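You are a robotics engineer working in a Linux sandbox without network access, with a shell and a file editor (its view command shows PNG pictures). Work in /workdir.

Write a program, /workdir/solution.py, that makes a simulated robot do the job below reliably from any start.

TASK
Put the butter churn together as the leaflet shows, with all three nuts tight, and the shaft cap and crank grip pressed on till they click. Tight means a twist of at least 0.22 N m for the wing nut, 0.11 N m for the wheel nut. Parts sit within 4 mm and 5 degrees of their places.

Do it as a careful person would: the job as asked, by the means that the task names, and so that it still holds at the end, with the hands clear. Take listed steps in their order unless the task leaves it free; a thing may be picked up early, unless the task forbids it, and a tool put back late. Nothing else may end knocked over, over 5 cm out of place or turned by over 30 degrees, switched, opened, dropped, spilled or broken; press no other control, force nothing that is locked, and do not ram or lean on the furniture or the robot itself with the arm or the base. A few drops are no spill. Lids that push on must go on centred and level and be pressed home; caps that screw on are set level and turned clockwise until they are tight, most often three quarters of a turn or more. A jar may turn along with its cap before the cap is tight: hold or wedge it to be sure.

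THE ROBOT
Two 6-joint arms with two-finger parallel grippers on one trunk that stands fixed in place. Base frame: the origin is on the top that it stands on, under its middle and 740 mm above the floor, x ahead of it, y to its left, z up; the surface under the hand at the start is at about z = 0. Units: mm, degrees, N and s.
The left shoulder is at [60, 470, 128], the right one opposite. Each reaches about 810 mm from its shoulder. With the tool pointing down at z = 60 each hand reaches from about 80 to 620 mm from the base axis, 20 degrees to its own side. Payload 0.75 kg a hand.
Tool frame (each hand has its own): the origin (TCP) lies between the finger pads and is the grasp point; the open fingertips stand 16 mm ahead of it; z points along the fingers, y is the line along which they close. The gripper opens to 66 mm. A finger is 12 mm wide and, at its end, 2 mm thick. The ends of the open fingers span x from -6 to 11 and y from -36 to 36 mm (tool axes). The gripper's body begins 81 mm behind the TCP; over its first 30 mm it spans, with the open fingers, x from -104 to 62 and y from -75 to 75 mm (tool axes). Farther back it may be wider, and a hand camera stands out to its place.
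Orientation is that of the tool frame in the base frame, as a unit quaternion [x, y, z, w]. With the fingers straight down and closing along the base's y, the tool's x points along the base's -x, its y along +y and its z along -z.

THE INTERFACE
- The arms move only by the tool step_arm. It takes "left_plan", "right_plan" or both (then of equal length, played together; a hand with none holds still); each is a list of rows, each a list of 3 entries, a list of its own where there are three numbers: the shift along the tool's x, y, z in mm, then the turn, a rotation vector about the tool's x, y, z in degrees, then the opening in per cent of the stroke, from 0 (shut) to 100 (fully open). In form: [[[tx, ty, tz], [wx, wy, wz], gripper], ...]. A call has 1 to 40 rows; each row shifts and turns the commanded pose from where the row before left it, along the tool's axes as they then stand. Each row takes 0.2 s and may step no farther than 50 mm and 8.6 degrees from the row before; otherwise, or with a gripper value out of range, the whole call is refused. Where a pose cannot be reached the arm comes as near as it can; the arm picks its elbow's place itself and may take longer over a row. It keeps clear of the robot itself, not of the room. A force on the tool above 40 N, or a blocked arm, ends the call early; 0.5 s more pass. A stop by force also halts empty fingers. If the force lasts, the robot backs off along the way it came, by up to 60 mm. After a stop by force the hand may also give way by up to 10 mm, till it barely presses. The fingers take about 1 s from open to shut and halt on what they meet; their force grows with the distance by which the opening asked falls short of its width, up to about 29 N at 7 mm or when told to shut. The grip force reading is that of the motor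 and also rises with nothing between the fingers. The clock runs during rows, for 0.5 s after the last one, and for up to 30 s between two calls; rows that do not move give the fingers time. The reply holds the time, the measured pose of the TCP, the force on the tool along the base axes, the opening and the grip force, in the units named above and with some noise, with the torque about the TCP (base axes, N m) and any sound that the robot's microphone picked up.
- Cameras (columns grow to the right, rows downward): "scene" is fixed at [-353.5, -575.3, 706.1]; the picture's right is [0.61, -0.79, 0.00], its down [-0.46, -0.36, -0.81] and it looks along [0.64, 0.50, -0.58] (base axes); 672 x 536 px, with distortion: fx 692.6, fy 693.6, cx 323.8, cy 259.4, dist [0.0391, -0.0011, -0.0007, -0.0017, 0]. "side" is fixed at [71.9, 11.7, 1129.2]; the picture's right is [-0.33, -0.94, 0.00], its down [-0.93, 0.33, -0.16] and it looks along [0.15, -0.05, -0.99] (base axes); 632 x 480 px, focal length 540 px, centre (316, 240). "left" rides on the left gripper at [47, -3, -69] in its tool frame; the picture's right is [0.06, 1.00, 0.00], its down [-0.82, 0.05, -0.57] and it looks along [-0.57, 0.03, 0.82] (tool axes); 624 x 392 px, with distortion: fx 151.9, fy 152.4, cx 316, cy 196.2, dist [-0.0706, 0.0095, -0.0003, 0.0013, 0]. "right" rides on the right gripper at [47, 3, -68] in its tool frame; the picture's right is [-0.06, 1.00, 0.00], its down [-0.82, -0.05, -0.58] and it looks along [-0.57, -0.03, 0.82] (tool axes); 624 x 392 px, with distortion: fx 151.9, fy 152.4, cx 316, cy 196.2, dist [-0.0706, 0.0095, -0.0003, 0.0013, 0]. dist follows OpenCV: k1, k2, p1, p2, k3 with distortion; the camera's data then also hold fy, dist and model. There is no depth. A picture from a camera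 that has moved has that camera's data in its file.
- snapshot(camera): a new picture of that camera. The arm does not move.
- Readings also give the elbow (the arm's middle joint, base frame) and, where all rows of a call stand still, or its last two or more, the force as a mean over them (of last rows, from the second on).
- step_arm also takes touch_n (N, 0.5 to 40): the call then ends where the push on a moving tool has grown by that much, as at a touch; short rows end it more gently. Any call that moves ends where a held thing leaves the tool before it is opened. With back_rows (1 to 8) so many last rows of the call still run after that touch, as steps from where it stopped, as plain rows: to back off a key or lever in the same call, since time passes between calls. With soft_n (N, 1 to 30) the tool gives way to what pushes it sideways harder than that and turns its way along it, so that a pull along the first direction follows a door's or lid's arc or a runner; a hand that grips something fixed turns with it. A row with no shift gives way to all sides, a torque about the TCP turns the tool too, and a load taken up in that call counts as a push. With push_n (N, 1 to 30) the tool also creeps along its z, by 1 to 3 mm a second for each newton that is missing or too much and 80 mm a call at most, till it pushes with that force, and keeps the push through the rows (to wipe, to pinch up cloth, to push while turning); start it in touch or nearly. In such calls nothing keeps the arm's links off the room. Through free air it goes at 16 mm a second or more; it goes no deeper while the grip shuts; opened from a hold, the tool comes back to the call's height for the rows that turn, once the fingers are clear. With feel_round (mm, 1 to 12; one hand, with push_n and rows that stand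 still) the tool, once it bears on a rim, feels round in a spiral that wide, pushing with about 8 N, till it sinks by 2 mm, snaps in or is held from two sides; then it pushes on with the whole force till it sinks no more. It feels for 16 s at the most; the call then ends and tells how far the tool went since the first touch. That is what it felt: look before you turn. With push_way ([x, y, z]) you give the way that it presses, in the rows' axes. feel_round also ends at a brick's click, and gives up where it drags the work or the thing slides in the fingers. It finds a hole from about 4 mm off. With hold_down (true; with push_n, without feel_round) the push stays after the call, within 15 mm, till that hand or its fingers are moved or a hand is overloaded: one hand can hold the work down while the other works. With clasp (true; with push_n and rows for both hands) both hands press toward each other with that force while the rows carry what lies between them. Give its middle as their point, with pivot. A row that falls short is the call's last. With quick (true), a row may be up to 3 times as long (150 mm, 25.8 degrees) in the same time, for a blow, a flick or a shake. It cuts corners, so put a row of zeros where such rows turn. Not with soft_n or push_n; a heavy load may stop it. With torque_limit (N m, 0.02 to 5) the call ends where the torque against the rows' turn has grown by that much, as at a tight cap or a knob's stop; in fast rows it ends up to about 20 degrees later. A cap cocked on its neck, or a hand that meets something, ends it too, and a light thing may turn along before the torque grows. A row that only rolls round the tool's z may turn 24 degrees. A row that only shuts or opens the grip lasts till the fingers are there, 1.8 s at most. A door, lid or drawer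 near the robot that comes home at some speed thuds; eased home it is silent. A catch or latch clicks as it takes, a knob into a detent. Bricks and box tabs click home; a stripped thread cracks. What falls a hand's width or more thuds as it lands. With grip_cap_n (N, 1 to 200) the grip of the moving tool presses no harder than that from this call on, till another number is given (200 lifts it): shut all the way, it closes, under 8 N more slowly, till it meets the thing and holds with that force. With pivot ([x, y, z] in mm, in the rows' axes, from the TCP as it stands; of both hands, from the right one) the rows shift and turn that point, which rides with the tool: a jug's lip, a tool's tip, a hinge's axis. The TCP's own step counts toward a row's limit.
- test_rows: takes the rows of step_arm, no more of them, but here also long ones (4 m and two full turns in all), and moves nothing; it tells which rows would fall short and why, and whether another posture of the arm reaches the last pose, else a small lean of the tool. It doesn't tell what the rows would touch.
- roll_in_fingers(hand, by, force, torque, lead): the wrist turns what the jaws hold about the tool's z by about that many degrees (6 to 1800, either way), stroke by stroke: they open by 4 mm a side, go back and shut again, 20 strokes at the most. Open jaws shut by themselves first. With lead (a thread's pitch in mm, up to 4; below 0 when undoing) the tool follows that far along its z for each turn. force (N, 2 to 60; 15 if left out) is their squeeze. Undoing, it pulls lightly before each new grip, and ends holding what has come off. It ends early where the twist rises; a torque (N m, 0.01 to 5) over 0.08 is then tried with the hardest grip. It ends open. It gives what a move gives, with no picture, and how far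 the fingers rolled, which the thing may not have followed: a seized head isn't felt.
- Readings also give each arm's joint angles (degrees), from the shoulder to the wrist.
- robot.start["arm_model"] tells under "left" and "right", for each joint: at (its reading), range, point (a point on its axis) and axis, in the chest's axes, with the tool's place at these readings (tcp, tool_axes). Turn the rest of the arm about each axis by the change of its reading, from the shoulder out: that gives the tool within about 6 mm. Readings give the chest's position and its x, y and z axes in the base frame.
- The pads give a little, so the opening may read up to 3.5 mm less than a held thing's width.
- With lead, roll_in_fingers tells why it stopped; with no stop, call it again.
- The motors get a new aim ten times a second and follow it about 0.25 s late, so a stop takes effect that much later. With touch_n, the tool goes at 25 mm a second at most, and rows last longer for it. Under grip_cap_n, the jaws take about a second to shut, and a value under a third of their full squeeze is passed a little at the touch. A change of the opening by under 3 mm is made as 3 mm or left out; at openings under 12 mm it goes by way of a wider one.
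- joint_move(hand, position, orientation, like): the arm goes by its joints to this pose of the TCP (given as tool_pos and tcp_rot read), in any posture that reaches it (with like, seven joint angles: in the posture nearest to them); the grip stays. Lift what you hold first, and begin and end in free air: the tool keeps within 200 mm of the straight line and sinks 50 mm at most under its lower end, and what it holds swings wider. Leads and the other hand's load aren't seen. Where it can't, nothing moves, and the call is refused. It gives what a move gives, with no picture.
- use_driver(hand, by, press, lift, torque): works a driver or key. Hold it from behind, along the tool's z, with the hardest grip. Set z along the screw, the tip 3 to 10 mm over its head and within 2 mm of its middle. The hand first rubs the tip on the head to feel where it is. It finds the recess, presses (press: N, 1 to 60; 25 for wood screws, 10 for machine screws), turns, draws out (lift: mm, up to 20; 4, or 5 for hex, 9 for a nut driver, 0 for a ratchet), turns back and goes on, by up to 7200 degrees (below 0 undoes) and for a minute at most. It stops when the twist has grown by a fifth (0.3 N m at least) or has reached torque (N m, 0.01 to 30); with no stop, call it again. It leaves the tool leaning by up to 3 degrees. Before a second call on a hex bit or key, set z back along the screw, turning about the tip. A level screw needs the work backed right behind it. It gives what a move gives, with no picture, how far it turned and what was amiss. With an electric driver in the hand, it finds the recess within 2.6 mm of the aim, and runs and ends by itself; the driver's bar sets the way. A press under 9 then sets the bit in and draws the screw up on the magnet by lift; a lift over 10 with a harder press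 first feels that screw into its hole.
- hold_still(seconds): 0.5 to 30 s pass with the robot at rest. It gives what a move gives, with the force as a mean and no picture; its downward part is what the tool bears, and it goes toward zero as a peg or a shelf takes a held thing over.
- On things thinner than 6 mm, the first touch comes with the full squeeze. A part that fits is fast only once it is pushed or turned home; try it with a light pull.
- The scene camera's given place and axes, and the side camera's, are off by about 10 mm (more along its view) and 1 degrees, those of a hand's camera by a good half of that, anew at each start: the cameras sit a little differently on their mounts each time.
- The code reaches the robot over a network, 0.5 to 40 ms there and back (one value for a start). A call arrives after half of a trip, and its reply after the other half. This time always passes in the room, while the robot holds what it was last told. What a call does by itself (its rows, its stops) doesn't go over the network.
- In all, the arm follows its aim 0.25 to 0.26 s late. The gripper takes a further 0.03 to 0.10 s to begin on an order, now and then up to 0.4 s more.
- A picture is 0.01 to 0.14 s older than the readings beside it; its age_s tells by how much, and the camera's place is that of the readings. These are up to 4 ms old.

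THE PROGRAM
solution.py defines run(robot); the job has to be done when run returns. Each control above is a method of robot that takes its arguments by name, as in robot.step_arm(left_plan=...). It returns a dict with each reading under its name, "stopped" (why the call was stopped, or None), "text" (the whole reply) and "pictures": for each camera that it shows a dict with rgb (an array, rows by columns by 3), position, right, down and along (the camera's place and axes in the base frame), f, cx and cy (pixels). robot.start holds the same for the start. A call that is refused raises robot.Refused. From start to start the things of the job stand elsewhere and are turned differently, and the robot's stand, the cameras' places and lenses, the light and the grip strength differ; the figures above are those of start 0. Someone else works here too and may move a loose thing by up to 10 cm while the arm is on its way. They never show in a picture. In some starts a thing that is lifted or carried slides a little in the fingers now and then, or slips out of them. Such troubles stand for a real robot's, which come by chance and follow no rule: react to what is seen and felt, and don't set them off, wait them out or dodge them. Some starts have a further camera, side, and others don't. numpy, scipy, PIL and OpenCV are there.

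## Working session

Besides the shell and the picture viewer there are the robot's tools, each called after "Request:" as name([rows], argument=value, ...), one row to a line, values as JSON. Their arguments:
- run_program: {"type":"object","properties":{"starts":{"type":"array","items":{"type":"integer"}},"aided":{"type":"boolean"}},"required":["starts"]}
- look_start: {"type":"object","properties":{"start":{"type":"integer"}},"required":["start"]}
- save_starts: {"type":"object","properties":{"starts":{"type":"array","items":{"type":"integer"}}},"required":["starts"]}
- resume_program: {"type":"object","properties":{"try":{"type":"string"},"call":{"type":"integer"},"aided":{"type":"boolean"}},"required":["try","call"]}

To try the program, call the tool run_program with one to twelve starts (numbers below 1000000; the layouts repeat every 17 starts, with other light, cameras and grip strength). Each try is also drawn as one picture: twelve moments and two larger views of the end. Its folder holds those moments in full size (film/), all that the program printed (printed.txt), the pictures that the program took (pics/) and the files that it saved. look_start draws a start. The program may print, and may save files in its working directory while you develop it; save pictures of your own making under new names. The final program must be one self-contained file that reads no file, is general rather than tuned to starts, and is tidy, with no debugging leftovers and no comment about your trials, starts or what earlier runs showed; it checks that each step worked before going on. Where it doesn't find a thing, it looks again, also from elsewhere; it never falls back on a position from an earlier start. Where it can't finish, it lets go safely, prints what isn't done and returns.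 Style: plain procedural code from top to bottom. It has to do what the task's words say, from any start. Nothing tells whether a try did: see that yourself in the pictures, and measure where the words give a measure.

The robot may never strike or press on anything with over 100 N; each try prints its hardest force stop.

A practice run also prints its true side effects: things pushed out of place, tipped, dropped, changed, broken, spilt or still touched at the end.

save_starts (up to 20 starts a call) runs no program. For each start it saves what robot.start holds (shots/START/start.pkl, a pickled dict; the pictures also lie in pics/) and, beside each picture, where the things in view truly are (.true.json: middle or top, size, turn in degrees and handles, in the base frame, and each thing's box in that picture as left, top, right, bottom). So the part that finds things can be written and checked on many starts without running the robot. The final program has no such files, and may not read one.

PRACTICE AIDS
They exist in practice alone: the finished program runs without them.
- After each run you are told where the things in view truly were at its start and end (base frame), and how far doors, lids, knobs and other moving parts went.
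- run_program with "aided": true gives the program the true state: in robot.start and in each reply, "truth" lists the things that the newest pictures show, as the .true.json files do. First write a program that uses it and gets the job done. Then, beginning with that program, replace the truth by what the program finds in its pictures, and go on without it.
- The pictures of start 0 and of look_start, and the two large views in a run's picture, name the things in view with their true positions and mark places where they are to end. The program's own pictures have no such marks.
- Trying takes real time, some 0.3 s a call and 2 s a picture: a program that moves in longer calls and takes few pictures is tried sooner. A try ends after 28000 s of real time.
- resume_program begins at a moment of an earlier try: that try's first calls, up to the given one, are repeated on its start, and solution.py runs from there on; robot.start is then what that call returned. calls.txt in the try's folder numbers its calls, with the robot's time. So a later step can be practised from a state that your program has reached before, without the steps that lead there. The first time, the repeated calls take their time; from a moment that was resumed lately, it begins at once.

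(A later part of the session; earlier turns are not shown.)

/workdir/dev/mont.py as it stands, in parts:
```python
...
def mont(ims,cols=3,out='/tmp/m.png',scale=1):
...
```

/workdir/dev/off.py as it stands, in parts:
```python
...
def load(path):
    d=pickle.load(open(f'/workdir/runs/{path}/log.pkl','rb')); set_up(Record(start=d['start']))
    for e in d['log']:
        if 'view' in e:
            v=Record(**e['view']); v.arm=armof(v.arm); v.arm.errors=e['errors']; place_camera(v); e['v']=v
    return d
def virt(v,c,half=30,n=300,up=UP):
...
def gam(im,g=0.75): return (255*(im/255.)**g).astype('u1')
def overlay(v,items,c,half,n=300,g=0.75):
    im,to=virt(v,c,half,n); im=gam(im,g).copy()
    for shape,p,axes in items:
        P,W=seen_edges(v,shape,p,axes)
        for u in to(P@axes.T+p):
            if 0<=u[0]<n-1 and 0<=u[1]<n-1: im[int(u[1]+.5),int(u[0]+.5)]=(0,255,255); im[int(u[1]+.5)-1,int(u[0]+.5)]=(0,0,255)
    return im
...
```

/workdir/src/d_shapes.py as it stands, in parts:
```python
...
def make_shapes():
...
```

```bash
cd /workdir && cat src/b_calib.py src/c_motion.py
```

```text
# ---------------------------------------------------------------- calibration on the grain of the table

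CELL = 2.5
MAP_CORNER = np.array([-420.0, -760.0])
MAP = np.dstack(np.meshgrid(np.arange(MAP_CORNER[0], 800, CELL), np.arange(MAP_CORNER[1], 760, CELL), [0.0],
                            indexing="ij")).astype(np.float32)
ERROR_SPREAD = np.r_[3, 1, 2, 3, 3, 3, 2, 2, 2, 0.3, 0.3, 0.35, 0.35, 0.35, 6, 6, 6]


def find_table(view):
    """Marks the pixels that show bare table, and measures the table's colour."""
    logs = np.log(blur(view.rgb.astype(np.float32), 1.0) + 4)
    light = logs.mean(2)
    hue = logs - light[..., None]
    slope = np.hypot(cv2.Sobel(light, cv2.CV_32F, 1, 0), cv2.Sobel(light, cv2.CV_32F, 0, 1)) / 8
    spots = MAP[::4, ::4].reshape(-1, 3)
    spots = spots[(norm(spots - view.eye) < 1.5 * view.eye[2] + 60) & (norm(spots - [300, 0, 0]) < 560)]
    pixels = project(view, spots)
    pixels = pixels[sample(slope, pixels, 1) < 0.02]
    if len(pixels) < 20:
        pixels = np.argwhere(slope < 0.02)[::7, ::-1]
    lights, hues = sample(light, pixels), sample(hue, pixels)
    plain = (lights > np.percentile(lights, 85) - 0.7) & (norm(hues) < np.percentile(norm(hues), 25) + 0.15)
    if not plain.any():
        plain[:] = True
    view.table_light, view.table_hue = np.median(lights[plain]), np.median(hues[plain], 0)
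    bare = (abs(light - view.table_light) < 0.6) & (norm(hue - view.table_hue) < 0.06) & (slope < 0.024)
    view.bare = cv2.morphologyEx(bare.astype(np.uint8), cv2.MORPH_OPEN, np.ones((5, 5), np.uint8))


def table_grain(view):
    """The fine pattern of the table as the view shows it, laid out on the map, and where it is known."""
    pixels = project(view, MAP)
    pixels[norm(MAP - view.eye) > 2.2 * view.eye[2]] = -9
    known = cv2.erode(view.bare, np.ones((5, 5), np.uint8)).astype(np.float32)
    known = (sample(known, pixels) > 0.99).astype(np.float32)
    light = sample(np.log(view.rgb.astype(np.float32).mean(2) + 4), pixels)
    grain = masked_blur(light, known, 0.9) - masked_blur(light, known, 4.5)
    return np.clip(grain, -0.04, 0.04) * known, known


def match_grain(first, second, reach, half=12):
    """Pairs of table points, as two views place them, that show the same patch of grain."""
    (a, a_known), (b, b_known) = first, second
    size, edge = 2 * half + 1, half + reach
    shared = cv2.blur(a_known * b_known, (size, size))[edge:-edge:half + 4, edge:-edge:half + 4]
    pairs = []
    for i, j in np.argwhere(shared > 0.7) * (half + 4) + edge:
        inner, outer = np.s_[i - half:i + half + 1, j - half:j + half + 1], np.s_[i - edge:i + edge + 1, j - edge:j + edge + 1]
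        sums = [cv2.matchTemplate(u, v, cv2.TM_CCORR) for u, v in (
            (b[outer], a[inner]), (b[outer] ** 2, a_known[inner]), (b_known[outer], a[inner] ** 2))]
        score = sums[0] / np.sqrt(np.maximum(sums[1], 2e-3) * np.maximum(sums[2], 2e-3))
        u, v = np.unravel_index(score.argmax(), score.shape)
        if score[u, v] > 0.55 and 0 < u < 2 * reach and 0 < v < 2 * reach:
            pairs.append([[i, j], [i + u - reach + peak_offset(score[u - 1:u + 2, v]),
                                   j + v - reach + peak_offset(score[u, v - 1:v + 2])]])
    pairs = np.array(pairs, float).reshape(-1, 2, 2) * CELL + MAP_CORNER
    return np.concatenate([pairs, np.zeros((len(pairs), 2, 1))], 2)


def peak_offset(three):
    return 0.5 * (three[0] - three[2]) / np.minimum(three[0] + three[2] - 2 * three[1], -1e-9)


def calibrate(views, rounds):
    """Finds both arms' errors from the table patches that several views share; gives the median misfit in mm."""
    for reach, partners in rounds:
        grains = [table_grain(view) for view in views]
        coarse = np.array([known[::6, ::6].ravel() for _, known in grains])
        overlap = coarse @ coarse.T
        couples = set()
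        for i, view in enumerate(views):
            own = [j for j in np.argsort(-overlap[i]) if j != i and views[j].arm is view.arm]
            other = [j for j in np.argsort(-overlap[i]) if views[j].arm is not view.arm]
            couples |= {(min(i, j), max(i, j)) for j in own[:2 * partners:2] + other[:partners // 2]}
        links = []
        for i, j in sorted(couples):
            pairs = match_grain(grains[i], grains[j], reach)
            if len(pairs) > 3:
                links.append([(views[k], camera_rays(views[k], project(views[k], pairs[:, n])))
                              for n, k in enumerate((i, j))])
        if len(links) < len(views) / 2:
            raise Trouble("the table shows too little grain to calibrate on")

        def misfit(x):
            for view in views:
                place_camera(view, x[:17] if view.arm is world.arms[0] else x[17:])
            gaps = [on_level(*one) - on_level(*two) for one, two in links]
            return np.concatenate(gaps)[:, :2]

        spread = np.tile(ERROR_SPREAD, 2)
        x = np.concatenate([arm.errors for arm in world.arms])
        for scale in (reach, reach / 2, reach / 4, reach / 4):
            weight = 1 / np.sqrt(1 + (norm(misfit(x))[:, None] / scale) ** 2) / 2
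            x = least_squares(lambda y: np.r_[(weight * misfit(y)).ravel(), y / spread], x, max_nfev=3).x
        gap = np.median(norm(misfit(x)))
        for arm, errors in zip(world.arms, (x[:17], x[17:])):
            arm.errors = errors
    take_readings(world.reply)
    return gap


# ---------------------------------------------------------------- keeping clear

def rod(a, b, radius, spacing=None):
    """Balls (x, y, z, radius) along a line."""
    a, b = np.array(a, float), np.array(b, float)
    steps = int(norm(b - a) / (spacing or max(radius, 6))) + 2
    return np.c_[np.linspace(a, b, steps), np.full(steps, radius)]


def hoop(radius, z, thickness, centre=(0, 0)):
    """Balls round a level circle."""
    a = np.linspace(0, 2 * np.pi, int(2 * np.pi * radius / max(1.3 * thickness, 7)) + 3)[:-1]
    return np.c_[centre[0] + radius * np.cos(a), centre[1] + radius * np.sin(a), 0 * a + z, 0 * a + thickness]


def moved(balls, p, axes):
    return np.c_[balls[:, :3] @ axes.T + p, balls[:, 3]]


TRUNK = np.vstack([rod((-10, 0, 60), (-175, 0, 570), 34), hoop(30, 20, 28, (-10, 0)), hoop(20, 65, 28, (-10, 0))])


def arm_balls(arm):
    elbow = arm.shoulder + forward(arm.q)[2]
    wrist = arm.p - WRIST * arm.axes[:, 2]
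    hand = np.vstack([rod((-70, 0, -115), (25, 0, -105), 50), rod((0, -45, -95), (0, 45, -95), 42),
                      rod((0, -30, 0), (0, 30, 0), 20), rod((0, -35, -45), (0, 35, -45), 32)])
    return np.vstack([rod(arm.shoulder, elbow, 50), rod(elbow, wrist, 45), rod(wrist, wrist + 90 * arm.axes[:, 2], 45),
                      moved(hand, arm.p, arm.axes)])


def obstacles(arm, but=()):
    """Everything that this arm must not touch, as balls."""
    balls = [TRUNK, world.leaflet_balls] + [arm_balls(other) for other in world.arms if other is not arm]
    for other in world.arms:
        foot = other.shoulder[:2]
        balls += [hoop(85, -5, 25, foot), hoop(40, 45, 40, foot), rod((*foot, 80), (*foot, 140), 60)]
    for part in world.parts:
        if part.found and all(part is not other for other in (*but, *(a.held for a in world.arms))):
            balls.append(moved(part.shape.balls, part.p, part.axes))
    return np.vstack(balls)


def box_gap(points, low, high):
    d = np.maximum(np.array(low) - points, points - np.array(high))
    return norm(np.maximum(d, 0)) + np.minimum(d.max(1), 0)


def line_gap(points, a, b):
    t = np.clip((points - a) @ (b - a) / ((b - a) @ (b - a)), 0, 1)
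    return norm(points - a - t[:, None] * (b - a))


def hand_gap(local, opening):
    """Distance of points, given in tool axes, from the hand."""
    x, y, z = local.T
    back = np.clip(16 - z, 0, 97)
    sides = np.c_[(abs(x) - 6 - 0.25 * back), np.maximum(opening / 2 - abs(y), 0.92 * (abs(y) - opening / 2 - 3 - 0.42 * back)),
                  np.maximum(z - 16, -81 - z)]
    fingers = norm(np.maximum(sides, 0)) + np.minimum(sides.max(1), 0)
    return np.minimum.reduce([fingers, box_gap(local, (-35, -75, -115), (35, 75, -81)),
                              box_gap(local, (-106, -40, -160), (35, 40, -81)),
                              box_gap(local, (30, -16, -110), (66, 16, -52)),
                              box_gap(local, (-45, -45, -235), (45, 45, -110))])


def clearance(arm, q, balls, opening=None, load=None):
    """The least distance of arm, hand and load (balls in tool axes) from the obstacles; of the hand's body from the table."""
    p, axes = true_pose(arm, q)
    elbow, wrist = arm.shoulder + forward(q)[2], p - WRIST * axes[:, 2]
    tall = balls[(balls[:, 2] > 150) & (norm(balls[:, :2] - arm.shoulder[:2]) > 100)]
    links = np.minimum(line_gap(tall[:, :3], arm.shoulder, elbow) - 50, line_gap(tall[:, :3], elbow, wrist) - 42) - tall[:, 3]
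    near = balls[norm(balls[:, :3] - (p + wrist) / 2) < 300]
    local = (near[:, :3] - p) @ axes
    corners = np.array([[35, 75, -81], [35, -75, -81], [-35, 75, -81], [-35, -75, -81], [-106, 40, -81], [-106, -40, -81],
                        [66, 16, -52], [66, -16, -52]])
    gaps = [links, hand_gap(local, arm.grip if opening is None else opening) - near[:, 3], corners @ axes[2] + p[2]]
    if load is not None:
        gaps.append((norm(local[:, None] - load[:, :3]) - near[:, 3:] - load[:, 3]).ravel())
    return np.concatenate(gaps).min()


def within_reach(arm, p, axes, stretch=596):
    q = joints_for(arm, p, axes)
    return (230 < norm(p - WRIST * axes[:, 2] - arm.shoulder) < stretch
            and (q > JOINT_LOW).all() and (q < JOINT_HIGH).all())


def load_balls(arm):
    return None if arm.held is None else moved(arm.held.shape.balls, arm.held.in_hand, arm.held.in_hand_axes)


# ---------------------------------------------------------------- moving

STIFFNESS = np.array([43, 265, 227, 10, 37, 10.4]) * DEG
SLACK = np.array([0.25, 0.45, 0.45, 0.25, 0.2, 0.3])


def sag(q):
    """How far the joints hang from their aims under the arm's weight."""
    p, axes, elbow = forward(q)
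    out = polar(1, q[0])
    return np.array([0, 0.0019 * (p - 100 * axes[:, 2]) @ out, 0.0016 * (p - 100 * axes[:, 2] - elbow) @ out, 0, 0, 0])


def percent(opening):
    return float(np.clip(opening / 0.66, 0, 100))


def rows_through(arm, aims, step=40.0):
    """Rows that take the arm's aim through these joint angles."""
    rows, last = [], arm.aim
    p0, axes0, _ = forward(last)
    for aim in aims:
        p1, axes1, _ = forward(aim)
        count = max(norm(p1 - p0) / step, norm(rot_vector(axes0.T @ axes1)) / 7.5, abs(aim - last).max() / 9)
        count = max(int(np.ceil(count * 1.1 - 0.1)), 1)
        for q in np.linspace(last, aim, count + 1)[1:]:
            p1, axes1, _ = forward(q)
            rows.append([(axes0.T @ (p1 - p0)).tolist(), rot_vector(axes0.T @ axes1).tolist(), percent(arm.grip)])
            p0, axes0 = p1, axes1
        last = aim
    return rows


def drive(arm, aims, step=40.0, still=0, **options):
    """Takes the arm's aim through these joint angles; gives the reason if it was stopped."""
    rows = rows_through(arm, aims, step) + [[[0, 0, 0], [0, 0, 0], percent(arm.grip)]] * still
    for first in range(0, len(rows), 40):
        take_readings(world.robot.step_arm(**{arm.name + "_plan": rows[first:first + 40]}, **options))
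        if world.reply["stopped"]:
            arm.aim = arm.q.copy()
            return world.reply["stopped"]
    if len(aims):
        arm.aim = np.array(aims[-1])
    return None


def reset_aim(arm):
    """Makes the arm's aim known again, where it stands in free air."""
    aim = arm.q - sag(arm.q)
    p, axes, _ = forward(aim)
    take_readings(world.robot.joint_move(hand=arm.name, position=(p + arm.shoulder).tolist(),
                                         orientation=Rotation.from_matrix(axes).as_quat().tolist(),
                                         like=world.reply[arm.name + "_joint angles"]))
    arm.aim = aim


def set_fingers(arm, opening, **options):
    arm.grip = opening
    return drive(arm, [], still=2, **options)


def line_of(arm, p0, axes0, p1, axes1, spacing=15.0):
    """Joint angles along a straight line of the tool."""
    turn = rot_vector(axes0.T @ axes1)
    count = int(max(norm(p1 - p0) / spacing, norm(turn) / 7)) + 1
    return [joints_for(arm, p0 + t * (p1 - p0), axes0 @ rot(t * turn)) for t in np.linspace(0, 1, count + 1)[1:]]


def follow(arm, path, step=40.0, still=1, **options):
    """Moves the arm through these joint angles, with its sag and its joints' friction allowed for."""
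    aims, last = [], arm.q
    for q in path:
        aims.append(q - sag(q) + SLACK * np.clip((q - last) / 0.15, -1, 1))
        last = q
    return drive(arm, aims, step, still, **options)


def raised(arm, q, z):
    """The way from a pose straight up to height z, drawn in toward the shoulder where the reach ends."""
    p, axes = true_pose(arm, q)
    path = []
    for level in np.linspace(p[2], z, int(max(z - p[2], 0) / 35) + 2)[1:] if z > p[2] + 1 else ():
        wrist = at_height(p, level) - WRIST * axes[:, 2] - arm.shoulder
        room = np.sqrt(max(592 ** 2 - wrist[2] ** 2, 1))
        path.append(joints_for(arm, at_height(p, level) - polar(max(norm(wrist[:2]) - room, 0), bearing(wrist)), axes))
    return path


def route(arm, start, goal, margin=14):
    """The lowest clear way between two sets of joint angles, or None."""
    balls, load = obstacles(arm), load_balls(arm)
    ends = [(true_pose(arm, q)[0], clearance(arm, q, balls, load=load)) for q in (start, goal)]
    lowest = min(p[2] for p, _ in ends)

    def clear(q):
        p, axes = true_pose(arm, q)
        need = min([margin] + [gap - 2.5 + 0.1 * norm(p - end) for end, gap in ends])
        bottom = p[2] - 22 if load is None else min(p[2] - 22, (load[:, :3] @ axes[2] - load[:, 3]).min() + p[2])
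        return (clearance(arm, q, balls, load=load) > need and (q > JOINT_LOW - 4).all() and (q < JOINT_HIGH + 4).all()
                and (bottom > 18 or min(norm((p - end)[:2]) for end, _ in ends) < 8))

    for drawn_in in (False, True):
        for z in (0, *np.arange(lowest + 30, 400, 35)):
            corners = [start] + raised(arm, start, z)
            down = raised(arm, goal, z)[::-1] + [goal]
            if drawn_in:
                tucked = inverse(polar(270, 0, max(z, 200) - arm.shoulder[2]), facing(0))
                corners += [np.r_[corners[-1][0], tucked[1:5], corners[-1][5]], np.r_[down[0][0], tucked[1:5], down[0][5]]]
            corners += down
            path = []
            for a, b in zip(corners, corners[1:]):
                count = int(max(norm(forward(a)[0] - forward(b)[0]) / 34, abs(a - b).max() / 6)) + 1
                path += list(np.linspace(a, b, count + 1)[1:])
            if all(clear(q) for q in path[::2]) and all(clear(q) for q in path[1::2]):
                return path
    return None


def travel(arm, p, axes):
    """Goes to a pose round the obstacles."""
    goal = joints_for(arm, p, axes)
    path = route(arm, arm.q, goal) or route(arm, arm.q, goal, margin=7)
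    if path is None:
        raise Trouble("no clear way for the %s arm" % arm.name)
    stopped = follow(arm, path, 45)
    if stopped:
        raise Trouble(stopped)
```

```bash
cd /workdir && cat src/d_shapes.py src/e_fit.py dev/off.py dev/log.py dev/main_close.py dev/t6.py
```

```text
# ---------------------------------------------------------------- the parts' shapes

def circle(radius, at=(0, 0)):
    a = np.linspace(0, 2 * np.pi, 97)[:-1]
    return np.c_[np.cos(a), np.sin(a)] * radius + at


def rounded(length, width, corner=0.0):
    """Outline of a rectangle with round corners."""
    quarter = circle(corner)[:25:4] + [length / 2 - corner, width / 2 - corner]
    return np.vstack([quarter, quarter[::-1] * [-1, 1], -quarter, quarter[::-1] * [1, -1]])


def repeated(piece, count):
    """Outline made of a piece that repeats round the middle."""
    return np.vstack([np.array(piece) @ rot_z(360 * k / count)[:2, :2].T for k in range(count)])


def filled(outlines, cell):
    """A raster of the area within some outlines, with the origin in its middle."""
    half = int(max(abs(o).max() for o in outlines) / cell) + 3
    raster = np.zeros((2 * half + 1, 2 * half + 1), np.uint8)
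    for outline in outlines:
        cv2.fillPoly(raster, [np.round((outline[:, ::-1] / cell + half) * 16).astype(np.int32)], 1, shift=4)
    return raster, half


def joined(*outlines):
    raster, half = filled(outlines, 0.1)
    contour = cv2.findContours(raster, cv2.RETR_EXTERNAL, cv2.CHAIN_APPROX_NONE)[0][0]
    return (cv2.approxPolyDP(contour, 1.2, True)[:, 0, ::-1] - half) * 0.1


def slab(outline, low, high, hole=False, axes=np.eye(3), rims=(True, True)):
    """An outline drawn out between two heights."""
    raster, half = filled([outline], 0.25)
    depth = cv2.distanceTransform(raster, cv2.DIST_L2, 3) - cv2.distanceTransform(1 - raster, cv2.DIST_L2, 3)
    return Record(outline=outline, low=low, high=high, hole=hole, axes=axes, rims=rims, depth=depth * 0.25, half=half,
                  profile=None)


def turned(profile, at=(0, 0), hole=False, rims=(True, True)):
    """A round piece, from its radius at rising heights."""
    profile = np.array(profile, float)
    return Record(profile=profile, at=np.array(at, float), low=profile[0, 0], high=profile[-1, 0], hole=hole,
                  axes=np.eye(3), rims=rims)


def disc(radius, low, high, at=(0, 0), hole=False, rims=(True, True)):
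    return turned([(low, radius), (high, radius)], at, hole, rims)


def depth_in(piece, points):
    """How far points lie inside a piece; negative outside."""
    local = points @ piece.axes
    if piece.profile is None:
        index = np.clip(np.round(local[:, :2] / 0.25).astype(int) + piece.half, 0, 2 * piece.half)
        across = piece.depth[index[:, 0], index[:, 1]]
    else:
        across = np.interp(local[:, 2], *piece.profile.T) - norm(local[:, :2] - piece.at)
    return across if piece.hole else np.minimum(across, np.minimum(local[:, 2] - piece.low, piece.high - local[:, 2]))


def inside(shape, points):
    solid = np.zeros(len(points), bool)
    near = np.flatnonzero((norm(points[:, :2]) < shape.radius) & (points[:, 2] > 0) & (points[:, 2] < shape.height))
    points = points[near]
    for piece in shape.pieces:
        if piece.hole:
            solid[near] &= ~((depth_in(piece, points) > -0.4) & (points[:, 2] >= piece.low) & (points[:, 2] <= piece.high))
        else:
            solid[near] |= depth_in(piece, points) > 0.4
    return solid


def along_outline(outline, spacing):
    """Evenly spaced points of an outline, with its direction there."""
    closed = np.vstack([outline, outline[:1]])
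    run = np.r_[0, np.cumsum(norm(np.diff(closed, axis=0)))]
    marks = np.arange(0.4, run[-1] - 0.3, spacing)
    ahead, behind = (np.c_[np.interp(marks + d, run, closed[:, 0]), np.interp(marks + d, run, closed[:, 1])] for d in (0.3, -0.3))
    return (ahead + behind) / 2, (ahead - behind) / norm(ahead - behind)[:, None]


def make_shape(pieces, spacing, period=0, clear=False):
    """A part's edges (point, direction), round flanks (axis point, radius, slope) and balls. period: its symmetry."""
    edges, flanks, balls = [np.zeros((0, 6))], [np.zeros((0, 5))], []
    for piece in pieces:
        round_piece = piece.profile is not None
        rims = [circle(r, piece.at) for r in piece.profile[[0, -1], 1]] if round_piece else [piece.outline] * 2
        for outline, z, shown in zip(rims, (piece.low, piece.high), piece.rims):
            xy, way = along_outline(outline, min(spacing, np.ptp(outline) / 6))
            if shown:
                edges.append(np.c_[np.c_[xy, np.full(len(xy), z)] @ piece.axes.T, np.c_[way, 0 * way[:, 0]] @ piece.axes.T])
        if piece.hole:
            continue
        levels = np.arange(piece.low + 1, piece.high - 0.9, spacing)
        if round_piece:
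            radii = [np.interp(levels + d, *piece.profile.T) for d in (0, 0.5, -0.5)]
            flanks.append(np.c_[np.tile(piece.at, (len(levels), 1)), levels, radii[0], radii[1] - radii[2]])
        elif len(piece.outline) == 4:
            edges += [np.c_[np.tile(corner, (len(levels), 1)), levels, np.tile(UP, (len(levels), 1))] for corner in piece.outline]
        widest = max(rims, key=np.ptp)
        if np.ptp(widest, axis=0).max() < 16:
            balls.append(rod((*widest.mean(0), piece.low + 2), (*widest.mean(0), piece.high - 2), np.ptp(widest[:, 0]) / 2))
        else:
            xy = along_outline(widest, 7)[0]
            for z in np.arange(piece.high - 1, piece.low, -14):
                balls.append(np.c_[np.c_[xy, np.full(len(xy), z)] @ piece.axes.T, np.full(len(xy), 1.5)])
    edges, balls = np.vstack(edges), np.vstack(balls)
    return Record(pieces=[] if clear else pieces, edges=edges, flanks=np.vstack(flanks), balls=balls, period=period,
                  radius=norm(balls[:, :2]).max() + 4, height=max((p.high for p in pieces if p.axes[2, 2] > 0.9)) + 10)


def square(side):
    return repeated([(side / 2, side / 2)], 4)


def gear(teeth, root, tip, root_width, middle_width, tip_width):
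    flank = np.array([(root, root_width / 2), (0.45 * root + 0.55 * tip, middle_width / 2), (tip, tip_width / 2)])
    return repeated(np.vstack([flank * [1, -1], flank[::-1]]), teeth)


STUD, AXLE, CORK_HOLE, CRANK = 70.0, 50.0, -33.0, 28.0
TOP, BOTTOM, NEITHER = (False, True), (True, False), (False, False)


def make_shapes():
    ends = ((STUD, 0), (-STUD, 0))
    wing = np.array([(7.5, 2), (17, 9), (18, 17), (15.5, 20), (11, 19), (6.5, 10)])
    return {
        "base": make_shape([slab(rounded(190, 130, 12), 0, 8), disc(57.5, 8, 14, rims=TOP), disc(53.5, 8, 14, hole=True, rims=TOP)]
                           + [piece for at in ends for piece in (
                               disc(7, 8, 12, at, rims=TOP), disc(4, 12, 138, at, rims=TOP), disc(3, 138, 148, at, rims=TOP))], 5, 180),
        "jar": make_shape([disc(52, 0, 112), disc(49, 4, 112, hole=True), disc(9, 4, 30, rims=TOP),
                           disc(6, 29, 30, hole=True, rims=TOP)], 5, clear=True),
        "holder": make_shape([disc(20, 0, 28)], 3),
        "shaft": make_shape([disc(3.5, 0, 28, rims=BOTTOM), disc(9, 28, 32), slab(square(10), 32, 94, rims=NEITHER),
                             disc(4, 98, 133, rims=TOP), slab(square(6), 133, 146, rims=NEITHER), disc(2.2, 150, 158, rims=TOP)], 2, 90),
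        "paddle": make_shape([slab(repeated([(11, -3), (41, -3), (41, 3), (11, 3), (11, 11)], 4), 0, 30),
                              slab(square(10.6), 0, 30, hole=True, rims=TOP)], 3, 90),
        "seal": make_shape([disc(47.5, 0, 10, rims=BOTTOM), disc(55, 10, 14), disc(42, 0, 14, hole=True)], 4),
        "lid": make_shape([slab(joined(circle(58), rounded(172, 28, 6), circle(15, (0, AXLE))), 0, 12), disc(12, 12, 24),
                           disc(4.5, 12, 47, (0, AXLE)), disc(3, 47, 55, (0, AXLE), rims=TOP), disc(4.5, 0, 24, hole=True, rims=TOP),
                           disc(9.5, 0, 12, (0, CORK_HOLE), True, TOP)] + [disc(4.5, 0, 12, at, True, TOP) for at in ends], 4, 360),
        "wing nut": make_shape([disc(8, 0, 10), slab(wing, -2.2, 2.2, axes=rot_x(90)), slab(wing * [-1, 1], -2.2, 2.2, axes=rot_x(90)),
                                disc(4, 0, 10, hole=True)], 1.2, 180),
        "cork": make_shape([disc(9, 0, 12, rims=BOTTOM), disc(13, 12, 26)], 1.5),
        "pinion": make_shape([slab(gear(10, 8.7, 14, 3, 3, 1), 0, 10), disc(8, 10, 16), slab(square(6.6), 0, 16, hole=True, rims=TOP)], 1.2, 180),
        "cap": make_shape([turned([(0, 8), (12, 8), (14, 7.3)])], 1.2),
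        "spacer": make_shape([disc(9.5, 0, 12), disc(5, 0, 12, hole=True)], 1.2),
        "wheel": make_shape([slab(gear(32, 35.5, 40.5, 5, 3.4, 1.2), 0, 10, rims=TOP), disc(11, 10, 19), disc(7.5, 10, 12, (CRANK, 0), rims=TOP),
                             disc(3, 12, 27, (CRANK, 0), rims=TOP), disc(4.5, 0, 19, hole=True, rims=TOP)], 2, 360),
        "wheel nut": make_shape([disc(7.5, 0, 10, rims=BOTTOM), slab(repeated([polar(12, 0)[:2], polar(10.8, 22.5)[:2]], 8), 10, 21.5)], 1.2, 45),
        "grip": make_shape([turned([(0, 7.5), (18, 7.5), (25, 8.4), (33, 10.2), (40, 10.5), (44, 10), (47, 8), (48, 5)], rims=BOTTOM),
                            disc(3.5, 0, 15, hole=True, rims=BOTTOM)], 1.5),
    }


# ---------------------------------------------------------------- fitting shapes to the edges in pictures

RAY_STEPS = np.r_[0.8, 1.6, 2.5, 4:30:2, 30:130:5]
ON_TABLE = np.array([1, 1, 0, 0, 0, 1.0])


def edge_maps(view):
    """The products of the picture's colour slopes, in units of its noise."""
    if not hasattr(view, "slopes"):
        image = blur(np.sqrt(view.rgb.astype(np.float32) + 3), 0.8)
        grey = image.mean(2, keepdims=True)
        image = grey + 1.6 * (image - grey)
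        du, dv = cv2.Scharr(image, cv2.CV_32F, 1, 0), cv2.Scharr(image, cv2.CV_32F, 0, 1)
        slopes = np.dstack([(du * du).sum(2), (du * dv).sum(2), (dv * dv).sum(2)])
        noise = np.percentile(slopes[..., 0] + slopes[..., 2], 35)
        view.slopes = slopes / np.float32(max(noise, 3.0))
    return view.slopes


def unseen(view, points, solids):
    """Which points are off the picture, or behind the fingers or some solids (shape, place, axes)."""
    pixels = project(view, points)
    hidden = (pixels < 3).any(1) | (pixels > np.array(view.rgb.shape[1::-1]) - 4).any(1)
    way = view.eye - points
    length = norm(way)[:, None]
    marks = (points[:, None] + (way / length)[:, None] * np.minimum(RAY_STEPS, length)[..., None]).reshape(-1, 3)
    for shape, p, axes in solids:
        hidden |= inside(shape, (marks - p) @ axes).reshape(len(points), -1).any(1)
    x, y, z = np.moveaxis((view.eye - (way / length)[:, None] * np.minimum(np.arange(16, 110, 3), length)[..., None] - view.p) @ view.axes, 2, 0)
    back, out = 16 - z, abs(y) - view.opening / 2
    return hidden | ((back > -1.5) & (abs(x) < 7.5 + 0.3 * back) & (out > -0.7) & (out < 4.5 + 0.27 * back)).any(1)


def seen_edges(view, shape, p, axes, others=()):
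    """Points and directions, in the part's axes, of the edges that this view should show."""
    eye = (view.eye - p) @ axes
    points, ways = [shape.edges[:, :3]], [shape.edges[:, 3:]]
    middle, radius, slope = shape.flanks[:, :3], shape.flanks[:, 3], shape.flanks[:, 4]
    to_eye = eye - middle
    cosine = (radius + slope * to_eye[:, 2]) / np.maximum(norm(to_eye[:, :2]), 1e-6)
    shows = abs(cosine) < 0.9
    for side in (1, -1):
        a = np.arctan2(to_eye[shows, 1], to_eye[shows, 0]) + side * np.arccos(cosine[shows])
        out = np.c_[np.cos(a), np.sin(a), 0 * a]
        points.append(middle[shows] + out * radius[shows, None])
        ways.append(UP + out * slope[shows, None])
    points, ways = np.vstack(points), np.vstack(ways)
    solids = [(shape, p, axes)] + [(part.shape, part.p, part.axes) for part in others]
    shown = ~unseen(view, points @ axes.T + p, solids)
    return points[shown], ways[shown]


def edge_tracks(views, shape, p, axes, others, pivot, basis):
    """For each view: pixels and normals of the edges, and how the pixels move with the part's six freedoms."""
    tracks = []
    for view in views:
        points, ways = seen_edges(view, shape, p, axes, others)
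        points, ways = points @ axes.T + p, ways @ axes.T
        pixels = project(view, points)
        tangent = project(view, points + 0.1 * ways) - pixels
        scale = 0.1 * view.matrix[0, 0] / norm(points - view.eye)
        long = norm(tangent) > 0.3 * scale
        points, pixels, tangent = points[long], pixels[long], tangent[long] / norm(tangent[long])[:, None]
        shifts = [0.1 * b for b in basis.T] + [np.cross(0.1 * DEG * b, points - pivot) for b in basis.T]
        motion = np.stack([project(view, points + s) - pixels for s in shifts], 2) / 0.1
        if len(points):
            tracks.append((edge_maps(view), pixels, tangent[:, ::-1] * [1, -1], motion))
    return tracks


def across_edges(slopes, pixels, normals):
    """Squared slope across and along the edges, at pixels (..., edge, 2)."""
    s = sample(slopes, pixels)
    u, v = normals.T
    across = s[..., 0] * u * u + 2 * s[..., 1] * u * v + s[..., 2] * v * v
    return np.maximum(across, 0), np.maximum(s[..., 0] + s[..., 2] - across, 0)


def edge_support(tracks, steps):
    """How well the pictures bear out the edges, from 0 to about 1, after each of these steps."""
    total, count = 0, 0
    for slopes, pixels, normals, motion in tracks:
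        some = np.s_[::max(len(pixels) * len(steps) // 400000, 1)]
        shifted = pixels[some] + np.einsum("nuk,hk->hnu", motion[some], steps)
        across, along = across_edges(slopes, shifted, normals[some])
        support = (across - along) / (across + along + 6) * (0.6 + 0.4 * across / (across + 150))
        total, count = total + support.mean(1) * len(pixels), count + len(pixels)
    return total / max(count, 1) + np.zeros(len(steps))


def edge_misfits(tracks, reach):
    """Distance to the picture's edge along each normal, its weight, and how it changes with the six freedoms."""
    offsets = np.arange(-reach - 1, reach + 1.1, 0.5)
    misfits, weights, changes = [], [], []
    for slopes, pixels, normals, motion in tracks:
        across, along = across_edges(slopes, pixels + offsets[:, None, None] * normals, normals)
        strength = np.sqrt(across)
        peaks = (strength[2:-2] >= strength[1:-3]) & (strength[2:-2] > strength[3:-1]) & (across[2:-2] > along[2:-2])
        merit = peaks * np.sqrt(strength[2:-2]) * np.exp(-0.5 * (offsets[2:-2, None] / (0.6 * reach)) ** 2)
        best, each = merit.argmax(0) + 2, np.arange(len(pixels))
        three = [strength[best + d, each] for d in (-2, 0, 2)]
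        misfits.append(offsets[best] + np.clip(peak_offset(three), -0.5, 0.5))
        weights.append((merit.max(0) > 0) * three[1] ** 2 / (three[1] ** 2 + 12))
        changes.append(np.einsum("nu,nuk->nk", normals, motion))
    return np.concatenate(misfits), np.concatenate(weights), np.vstack(changes)


def fit(views, shape, p, axes, spread, others=(), pivot=None, basis=np.eye(3), search=True):
    """Fits a shape to the views, starting from a pose that is known to within spread (3 mm, 3 degrees along basis).

    Gives place, axes and the edges' support."""
    spread, total = np.array(spread, float), np.zeros(6)
    pivot = p if pivot is None else pivot
    free = spread > 0
    dice = np.random.default_rng(0)
    for stage in ((1.0, 0.25) if search else ()) + (None,) * 5:
        tracks = edge_tracks(views, shape, p, axes, others, pivot, basis)
        if sum(len(track[1]) for track in tracks) < 12:
            return p, axes, 0.0
        if stage:
            steps = dice.uniform(-1.5, 1.5, (1500, 6)) * spread * stage
            for shrink in (0.25, 0.1, 0):
                merit = edge_support(tracks, steps) - 0.01 * (((total + steps)[:, free] / spread[free]) ** 2).sum(1)
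                best = steps[np.argsort(-merit)[:10]]
                steps = np.vstack([best, np.repeat(best, 30, 0) + dice.normal(0, shrink * stage, (300, 6)) * spread])
            step = best[0]
        else:
            misfit, weight, change = edge_misfits(tracks, 2)
            step = np.zeros(6)
            for _ in range(3):
                w = weight / (1 + ((misfit - change @ step) / 0.5) ** 2) / 1.5 ** 2
                a = change[:, free]
                step[free] = np.linalg.solve(a.T @ (a * w[:, None]) + np.diag(spread[free] ** -2),
                                             a.T @ (w * misfit) - total[free] / spread[free] ** 2)
        total += step
        turn = rot(basis @ step[3:])
        p, axes, pivot = pivot + turn @ (p - pivot) + basis @ step[:3], turn @ axes, pivot + basis @ step[:3]
    return p, axes, float(edge_support(tracks, step[None])[0])


"offline loader: exec the src files into this namespace"
import glob,pickle,sys,time,json
sys.path.insert(0,'/workdir/dev')
from mont import mont
for _f in sorted(glob.glob('/workdir/src/[a-y]_*.py')): exec(compile(open(_f).read(),_f,'exec'))
np.set_printoptions(precision=2,suppress=True,linewidth=200)
def start(s): return pickle.load(open(f'/workdir/shots/{s}/start.pkl','rb'))
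def boot(s): set_up(Record(start=start(s)))
def armof(h): return world.arms[HANDS.index(h)]
def load(path):
    d=pickle.load(open(f'/workdir/runs/{path}/log.pkl','rb')); set_up(Record(start=d['start']))
    for e in d['log']:
        if 'view' in e:
            v=Record(**e['view']); v.arm=armof(v.arm); v.arm.errors=e['errors']; place_camera(v); e['v']=v
    return d
def virt(v,c,half=30,n=300,up=UP):
    "virtual pinhole view looking at c; +-half mm at c"
    d=np.array(c,float)-v.eye; d/=norm(d)
    if abs(d@up)>0.97: up=-v.frame[:,1]*-1
    r=np.cross(d,up); r/=norm(r); dn=np.cross(d,r)
    g=np.linspace(-half,half,n); P=c+g[None,:,None]*r+g[:,None,None]*dn
    uv=project(v,P).astype('f4'); im=cv2.remap(v.rgb,uv,None,cv2.INTER_CUBIC)
    def to(X):
        X=np.array(X,float)-v.eye; t=norm(np.array(c)-v.eye)/(X@d)
        return np.stack([(X@r*t+half)/(2*half)*(n-1),(X@dn*t+half)/(2*half)*(n-1)],-1)
    return im,to
def gam(im,g=0.75): return (255*(im/255.)**g).astype('u1')
def overlay(v,items,c,half,n=300,g=0.75):
    im,to=virt(v,c,half,n); im=gam(im,g).copy()
    for shape,p,axes in items:
        P,W=seen_edges(v,shape,p,axes)
        for u in to(P@axes.T+p):
            if 0<=u[0]<n-1 and 0<=u[1]<n-1: im[int(u[1]+.5),int(u[0]+.5)]=(0,255,255); im[int(u[1]+.5)-1,int(u[0]+.5)]=(0,0,255)
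    return im
NAMES={'churn base':'base','churn jar':'jar','churn shaft':'shaft','churn paddle':'paddle','seal ring':'seal','churn lid':'lid','small pinion':'pinion','spacer bush':'spacer','crank wheel':'wheel','cork stopper':'cork','wing nut':'wing nut','shaft cap':'cap','wheel nut':'wheel nut','crank grip':'grip'}
import pickle
LOG=[]
def keep(tag,**k):
    k['tag']=tag; k['reply']={a:b for a,b in world.reply.items() if a!='pictures'}; LOG.append(k)
def keepview(tag,v,**k):
    keep(tag,view={a:(b.name if a=='arm' else b) for a,b in vars(v).items() if a in('arm','q','rgb','matrix','dist','opening')},errors=v.arm.errors.copy(),**k)
def dump(): pickle.dump(dict(log=LOG,start={k:v for k,v in world.robot.start.items()}),open('log.pkl','wb'))
np.set_printoptions(precision=2,suppress=True,linewidth=200)
def truth_parts():
    world.parts=[]
    for t in world.robot.start['truth']:
        n=t['name']; c=np.array(t['centre']); top=t['foot_top_z'][1]; r=max(t['size'][:2] if not t['tilt'] else t['size'])/2
        if n=='churn base': b=np.vstack([rod((s*75,0,0),(s*75,0,145),6) for s in(1,-1)]+[rod((-90,y,5),(90,y,5),10) for y in range(-60,61,20)])
        elif n=='churn shaft': b=np.vstack([rod((0,0,0),(0,0,158),8),hoop(12,15,14)])
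        elif n=='churn lid': b=np.vstack([hoop(k,15,12) for k in(5,20,35,50)]+[rod((-80,0,10),(80,0,10),14)]+[rod((0,s*48,0),(0,s*48,50),7) for s in(1,-1)])
        else: b=np.vstack([hoop(k,z,5) for z in np.arange(top-5,0,-10) for k in ([r-5] if n=='churn jar' else np.arange(r-5,0,-8))])
        if n=='churn lid': c=c*1.0
        world.parts.append(Record(name=n,found=True,p=at_height(c,0),axes=rot_z(t['yaw']),shape=Record(balls=b),c=c,r=r,top=top))
def run(robot):
    set_up(robot); truth_parts()
    sh=[p for p in world.parts if p.name=='churn shaft'][0].p
    x0=sh[0]+110
    world.leaflet_balls=np.vstack([rod((x0+0.5*z+10,-220,z),(x0+0.5*z+10,280,z),20) for z in range(0,301,25)])
    L,R=world.arms; rng=np.random.default_rng(0); V=[]
    park=lambda a:travel(a,at_height(a.shoulder+polar(250,0),260),facing(0))
    for a in world.arms: reset_aim(a)
    park(R)
    for a in world.arms:
        s=1 if a is L else -1
        for k in range(16):
            for _ in range(200):
                az=-s*rng.uniform(-5,75); p=at_height(a.shoulder+polar(rng.uniform(260,520),az),rng.uniform(130,260))
                ax=rot_z(az)@rot_x(rng.uniform(-20,20)*(k%3==0))@rot_z(-az)@facing(az*.5+rng.uniform(-90,90),rng.uniform(-15,15)*(k%2))
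                if within_reach(a,p,ax) and clearance(a,joints_for(a,p,ax),obstacles(a))>35: break
            travel(a,p,ax); v=look(a); find_table(v); V.append(v); keepview('cal',v,aim=a.aim)
        park(a)
    print(calibrate(V,((16,1),(10,2),(4,4))),L.errors,R.errors)
    seen=set()
    for a in world.arms:
      for part in world.parts:
        if (part.p[1]>0)!=(a is L) or (part.name in seen and part.name!='wing nut'): continue
        seen.add(part.name)
        targets=[(part.c,95+1.0*max(part.r-15,0),7)]
        if part.name=='churn shaft': targets=[(at_height(part.c,135),90,5),(at_height(part.c,50),120,4)]
        if part.name=='churn base': targets=[(at_height(part.c,10),230,5),(at_height(part.c,135)+part.axes[:,0]*75*np.sign(part.axes[1,0]*part.p[1]),85,3)]
        for c,dist,n in targets:
            C=[]; balls=obstacles(a)
            for _ in range(2500):
                yaw=rng.uniform(-180,180); ax=facing(yaw,rng.uniform(-15,50)); off=rng.uniform(0,35)
                d=ax@rot_y(-35+off)@UP; p=c-d*dist*rng.uniform(.85,1.15)-ax@a.mount
                if p[2]<28 or not within_reach(a,p,ax): continue
                if clearance(a,joints_for(a,p,ax),balls)>9: C.append((d,p,ax))
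                if len(C)>250: break
            if not C: print('none',part.name); continue
            D=np.array([x[0] for x in C]); pick=[D[:,2].argmin()]
            while len(pick)<n: pick.append((D@D[pick].T).max(1).argmin())
            for i in sorted(pick,key=lambda i:joints_for(a,*C[i][1:])[5]):
                try: travel(a,*C[i][1:])
                except Trouble as e: print(part.name,e); continue
                drive(a,[],still=2); v=look(a); keepview(part.name,v,c=c,aim=a.aim,truth=robot.snapshot(camera=a.name)['truth'] if i==pick[0] else None)
      park(a)
    for yaw,pit in((0,0),(90,0),(180,0)):
        travel(L,np.array([260,70,230.]),facing(yaw-90+(5 if yaw==0 else 0)-0,0) if yaw<180 else facing(-170,0))
        for g in (66,20):
            set_fingers(L,g)
            for p in ([250,-50,215.],):
                travel(R,np.array(p),facing(90,40)); keepview('hand',look(R),other=(L.p,L.axes,L.opening))
        park(R)
    dump()
from off import *
t=time.time(); SH=make_shapes(); print(time.time()-t,{k:(len(s.edges),len(s.balls)) for k,s in SH.items()})
res={}
for run in ('007_start5','007_start9'):
  d=load(run)
  for t in d['start']['truth']:
    n=NAMES[t['name']]; c=np.array(t['centre']); V=[e['v'] for e in d['log'] if e['tag']==t['name'] and norm(e['c'][:2]-c[:2])<(80 if n=='base' else 3)]
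    if not V: continue
    s=SH[n]; best=[]; t0=time.time()
    for dy in ((0,90,180,270) if n in('wing nut','grip','lid','wheel') else (0,)):
        A=rot_z(t['yaw']+dy); p=at_height(c,4 if n=='shaft' else 0); sp=[3,3,.7,0,0,6 if s.period else 0]
        if n=='wing nut': A=A@rot_x(90); p=c-A@[0,0,10]; sp=[3,3,1,5,5,6]
        if n=='grip': A=A@rot_y(86); p=c-A@[0,0,24]; sp=[3,3,1,3,3,6]
        if n=='lid': p=p-A@[0,3.5,0]
        if n=='shaft': sp=[3,3,1,2,2,10]
        best.append((*fit(V,s,p,A,sp,pivot=c),dy))
    p,A,sc,dy=max(best,key=lambda b:b[2])
    print(run[-1],n,'p',p-at_height(c,0),'dyaw',dy,round(wrap(bearing(A[:,0 if n!='grip' else 2])-t['yaw']),1),'z',A[:,2],'sc',[round(b[2],2) for b in best],round(time.time()-t0,1))
    res[run,n]=(V,p,A,c)
pickle.dump({k:([{a:b for a,b in vars(v).items() if a not in('slopes',)} for v in V],p,A,c) for k,(V,p,A,c) in res.items()},open('/tmp/fits.pkl','wb'))
```

```bash
cd /workdir/dev && cat mont.py && cat > t7.py <<'E'
from off import *
SH=make_shapes(); res=pickle.load(open('/tmp/fits.pkl','rb'))
def views(run,n): return [Record(**v) for v in res[run,n][0]]
run,n=sys.argv[1],sys.argv[2]; run='007_start'+run
half=float(sys.argv[3]); V=views(run,n); _,p,A,c=res[run,n]
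idx=[int(i) for i in sys.argv[4].split(',')] if len(sys.argv)>4 else range(len(V))
N=int(sys.argv[5]) if len(sys.argv)>5 else 330
if len(sys.argv)>6: c=p+A@np.array(eval(sys.argv[6]),float)
ims=[gam(virt(V[i],c,half,N)[0]) for i in idx]+[overlay(V[i],[(SH[n],p,A)],c,half,N) for i in idx]
mont(ims,len(ims)//2)
E
python3 t7.py 5 pinion 22 0,1,2,3
```

```text
import sys,cv2,numpy as np
def mont(ims,cols=3,out='/tmp/m.png',scale=1):
    ims=[cv2.resize(i,None,fx=scale,fy=scale,interpolation=cv2.INTER_CUBIC if scale>1 else cv2.INTER_AREA) if scale!=1 else i for i in ims]
    h=max(i.shape[0] for i in ims); w=max(i.shape[1] for i in ims)
    W=np.zeros((h*((len(ims)+cols-1)//cols),w*min(cols,len(ims)),3),np.uint8)
    for k,i in enumerate(ims):
        if i.ndim==2: i=np.dstack([i]*3)
        W[h*(k//cols):h*(k//cols)+i.shape[0],w*(k%cols):w*(k%cols)+i.shape[1]]=i
    cv2.imwrite(out,W[...,::-1])
```

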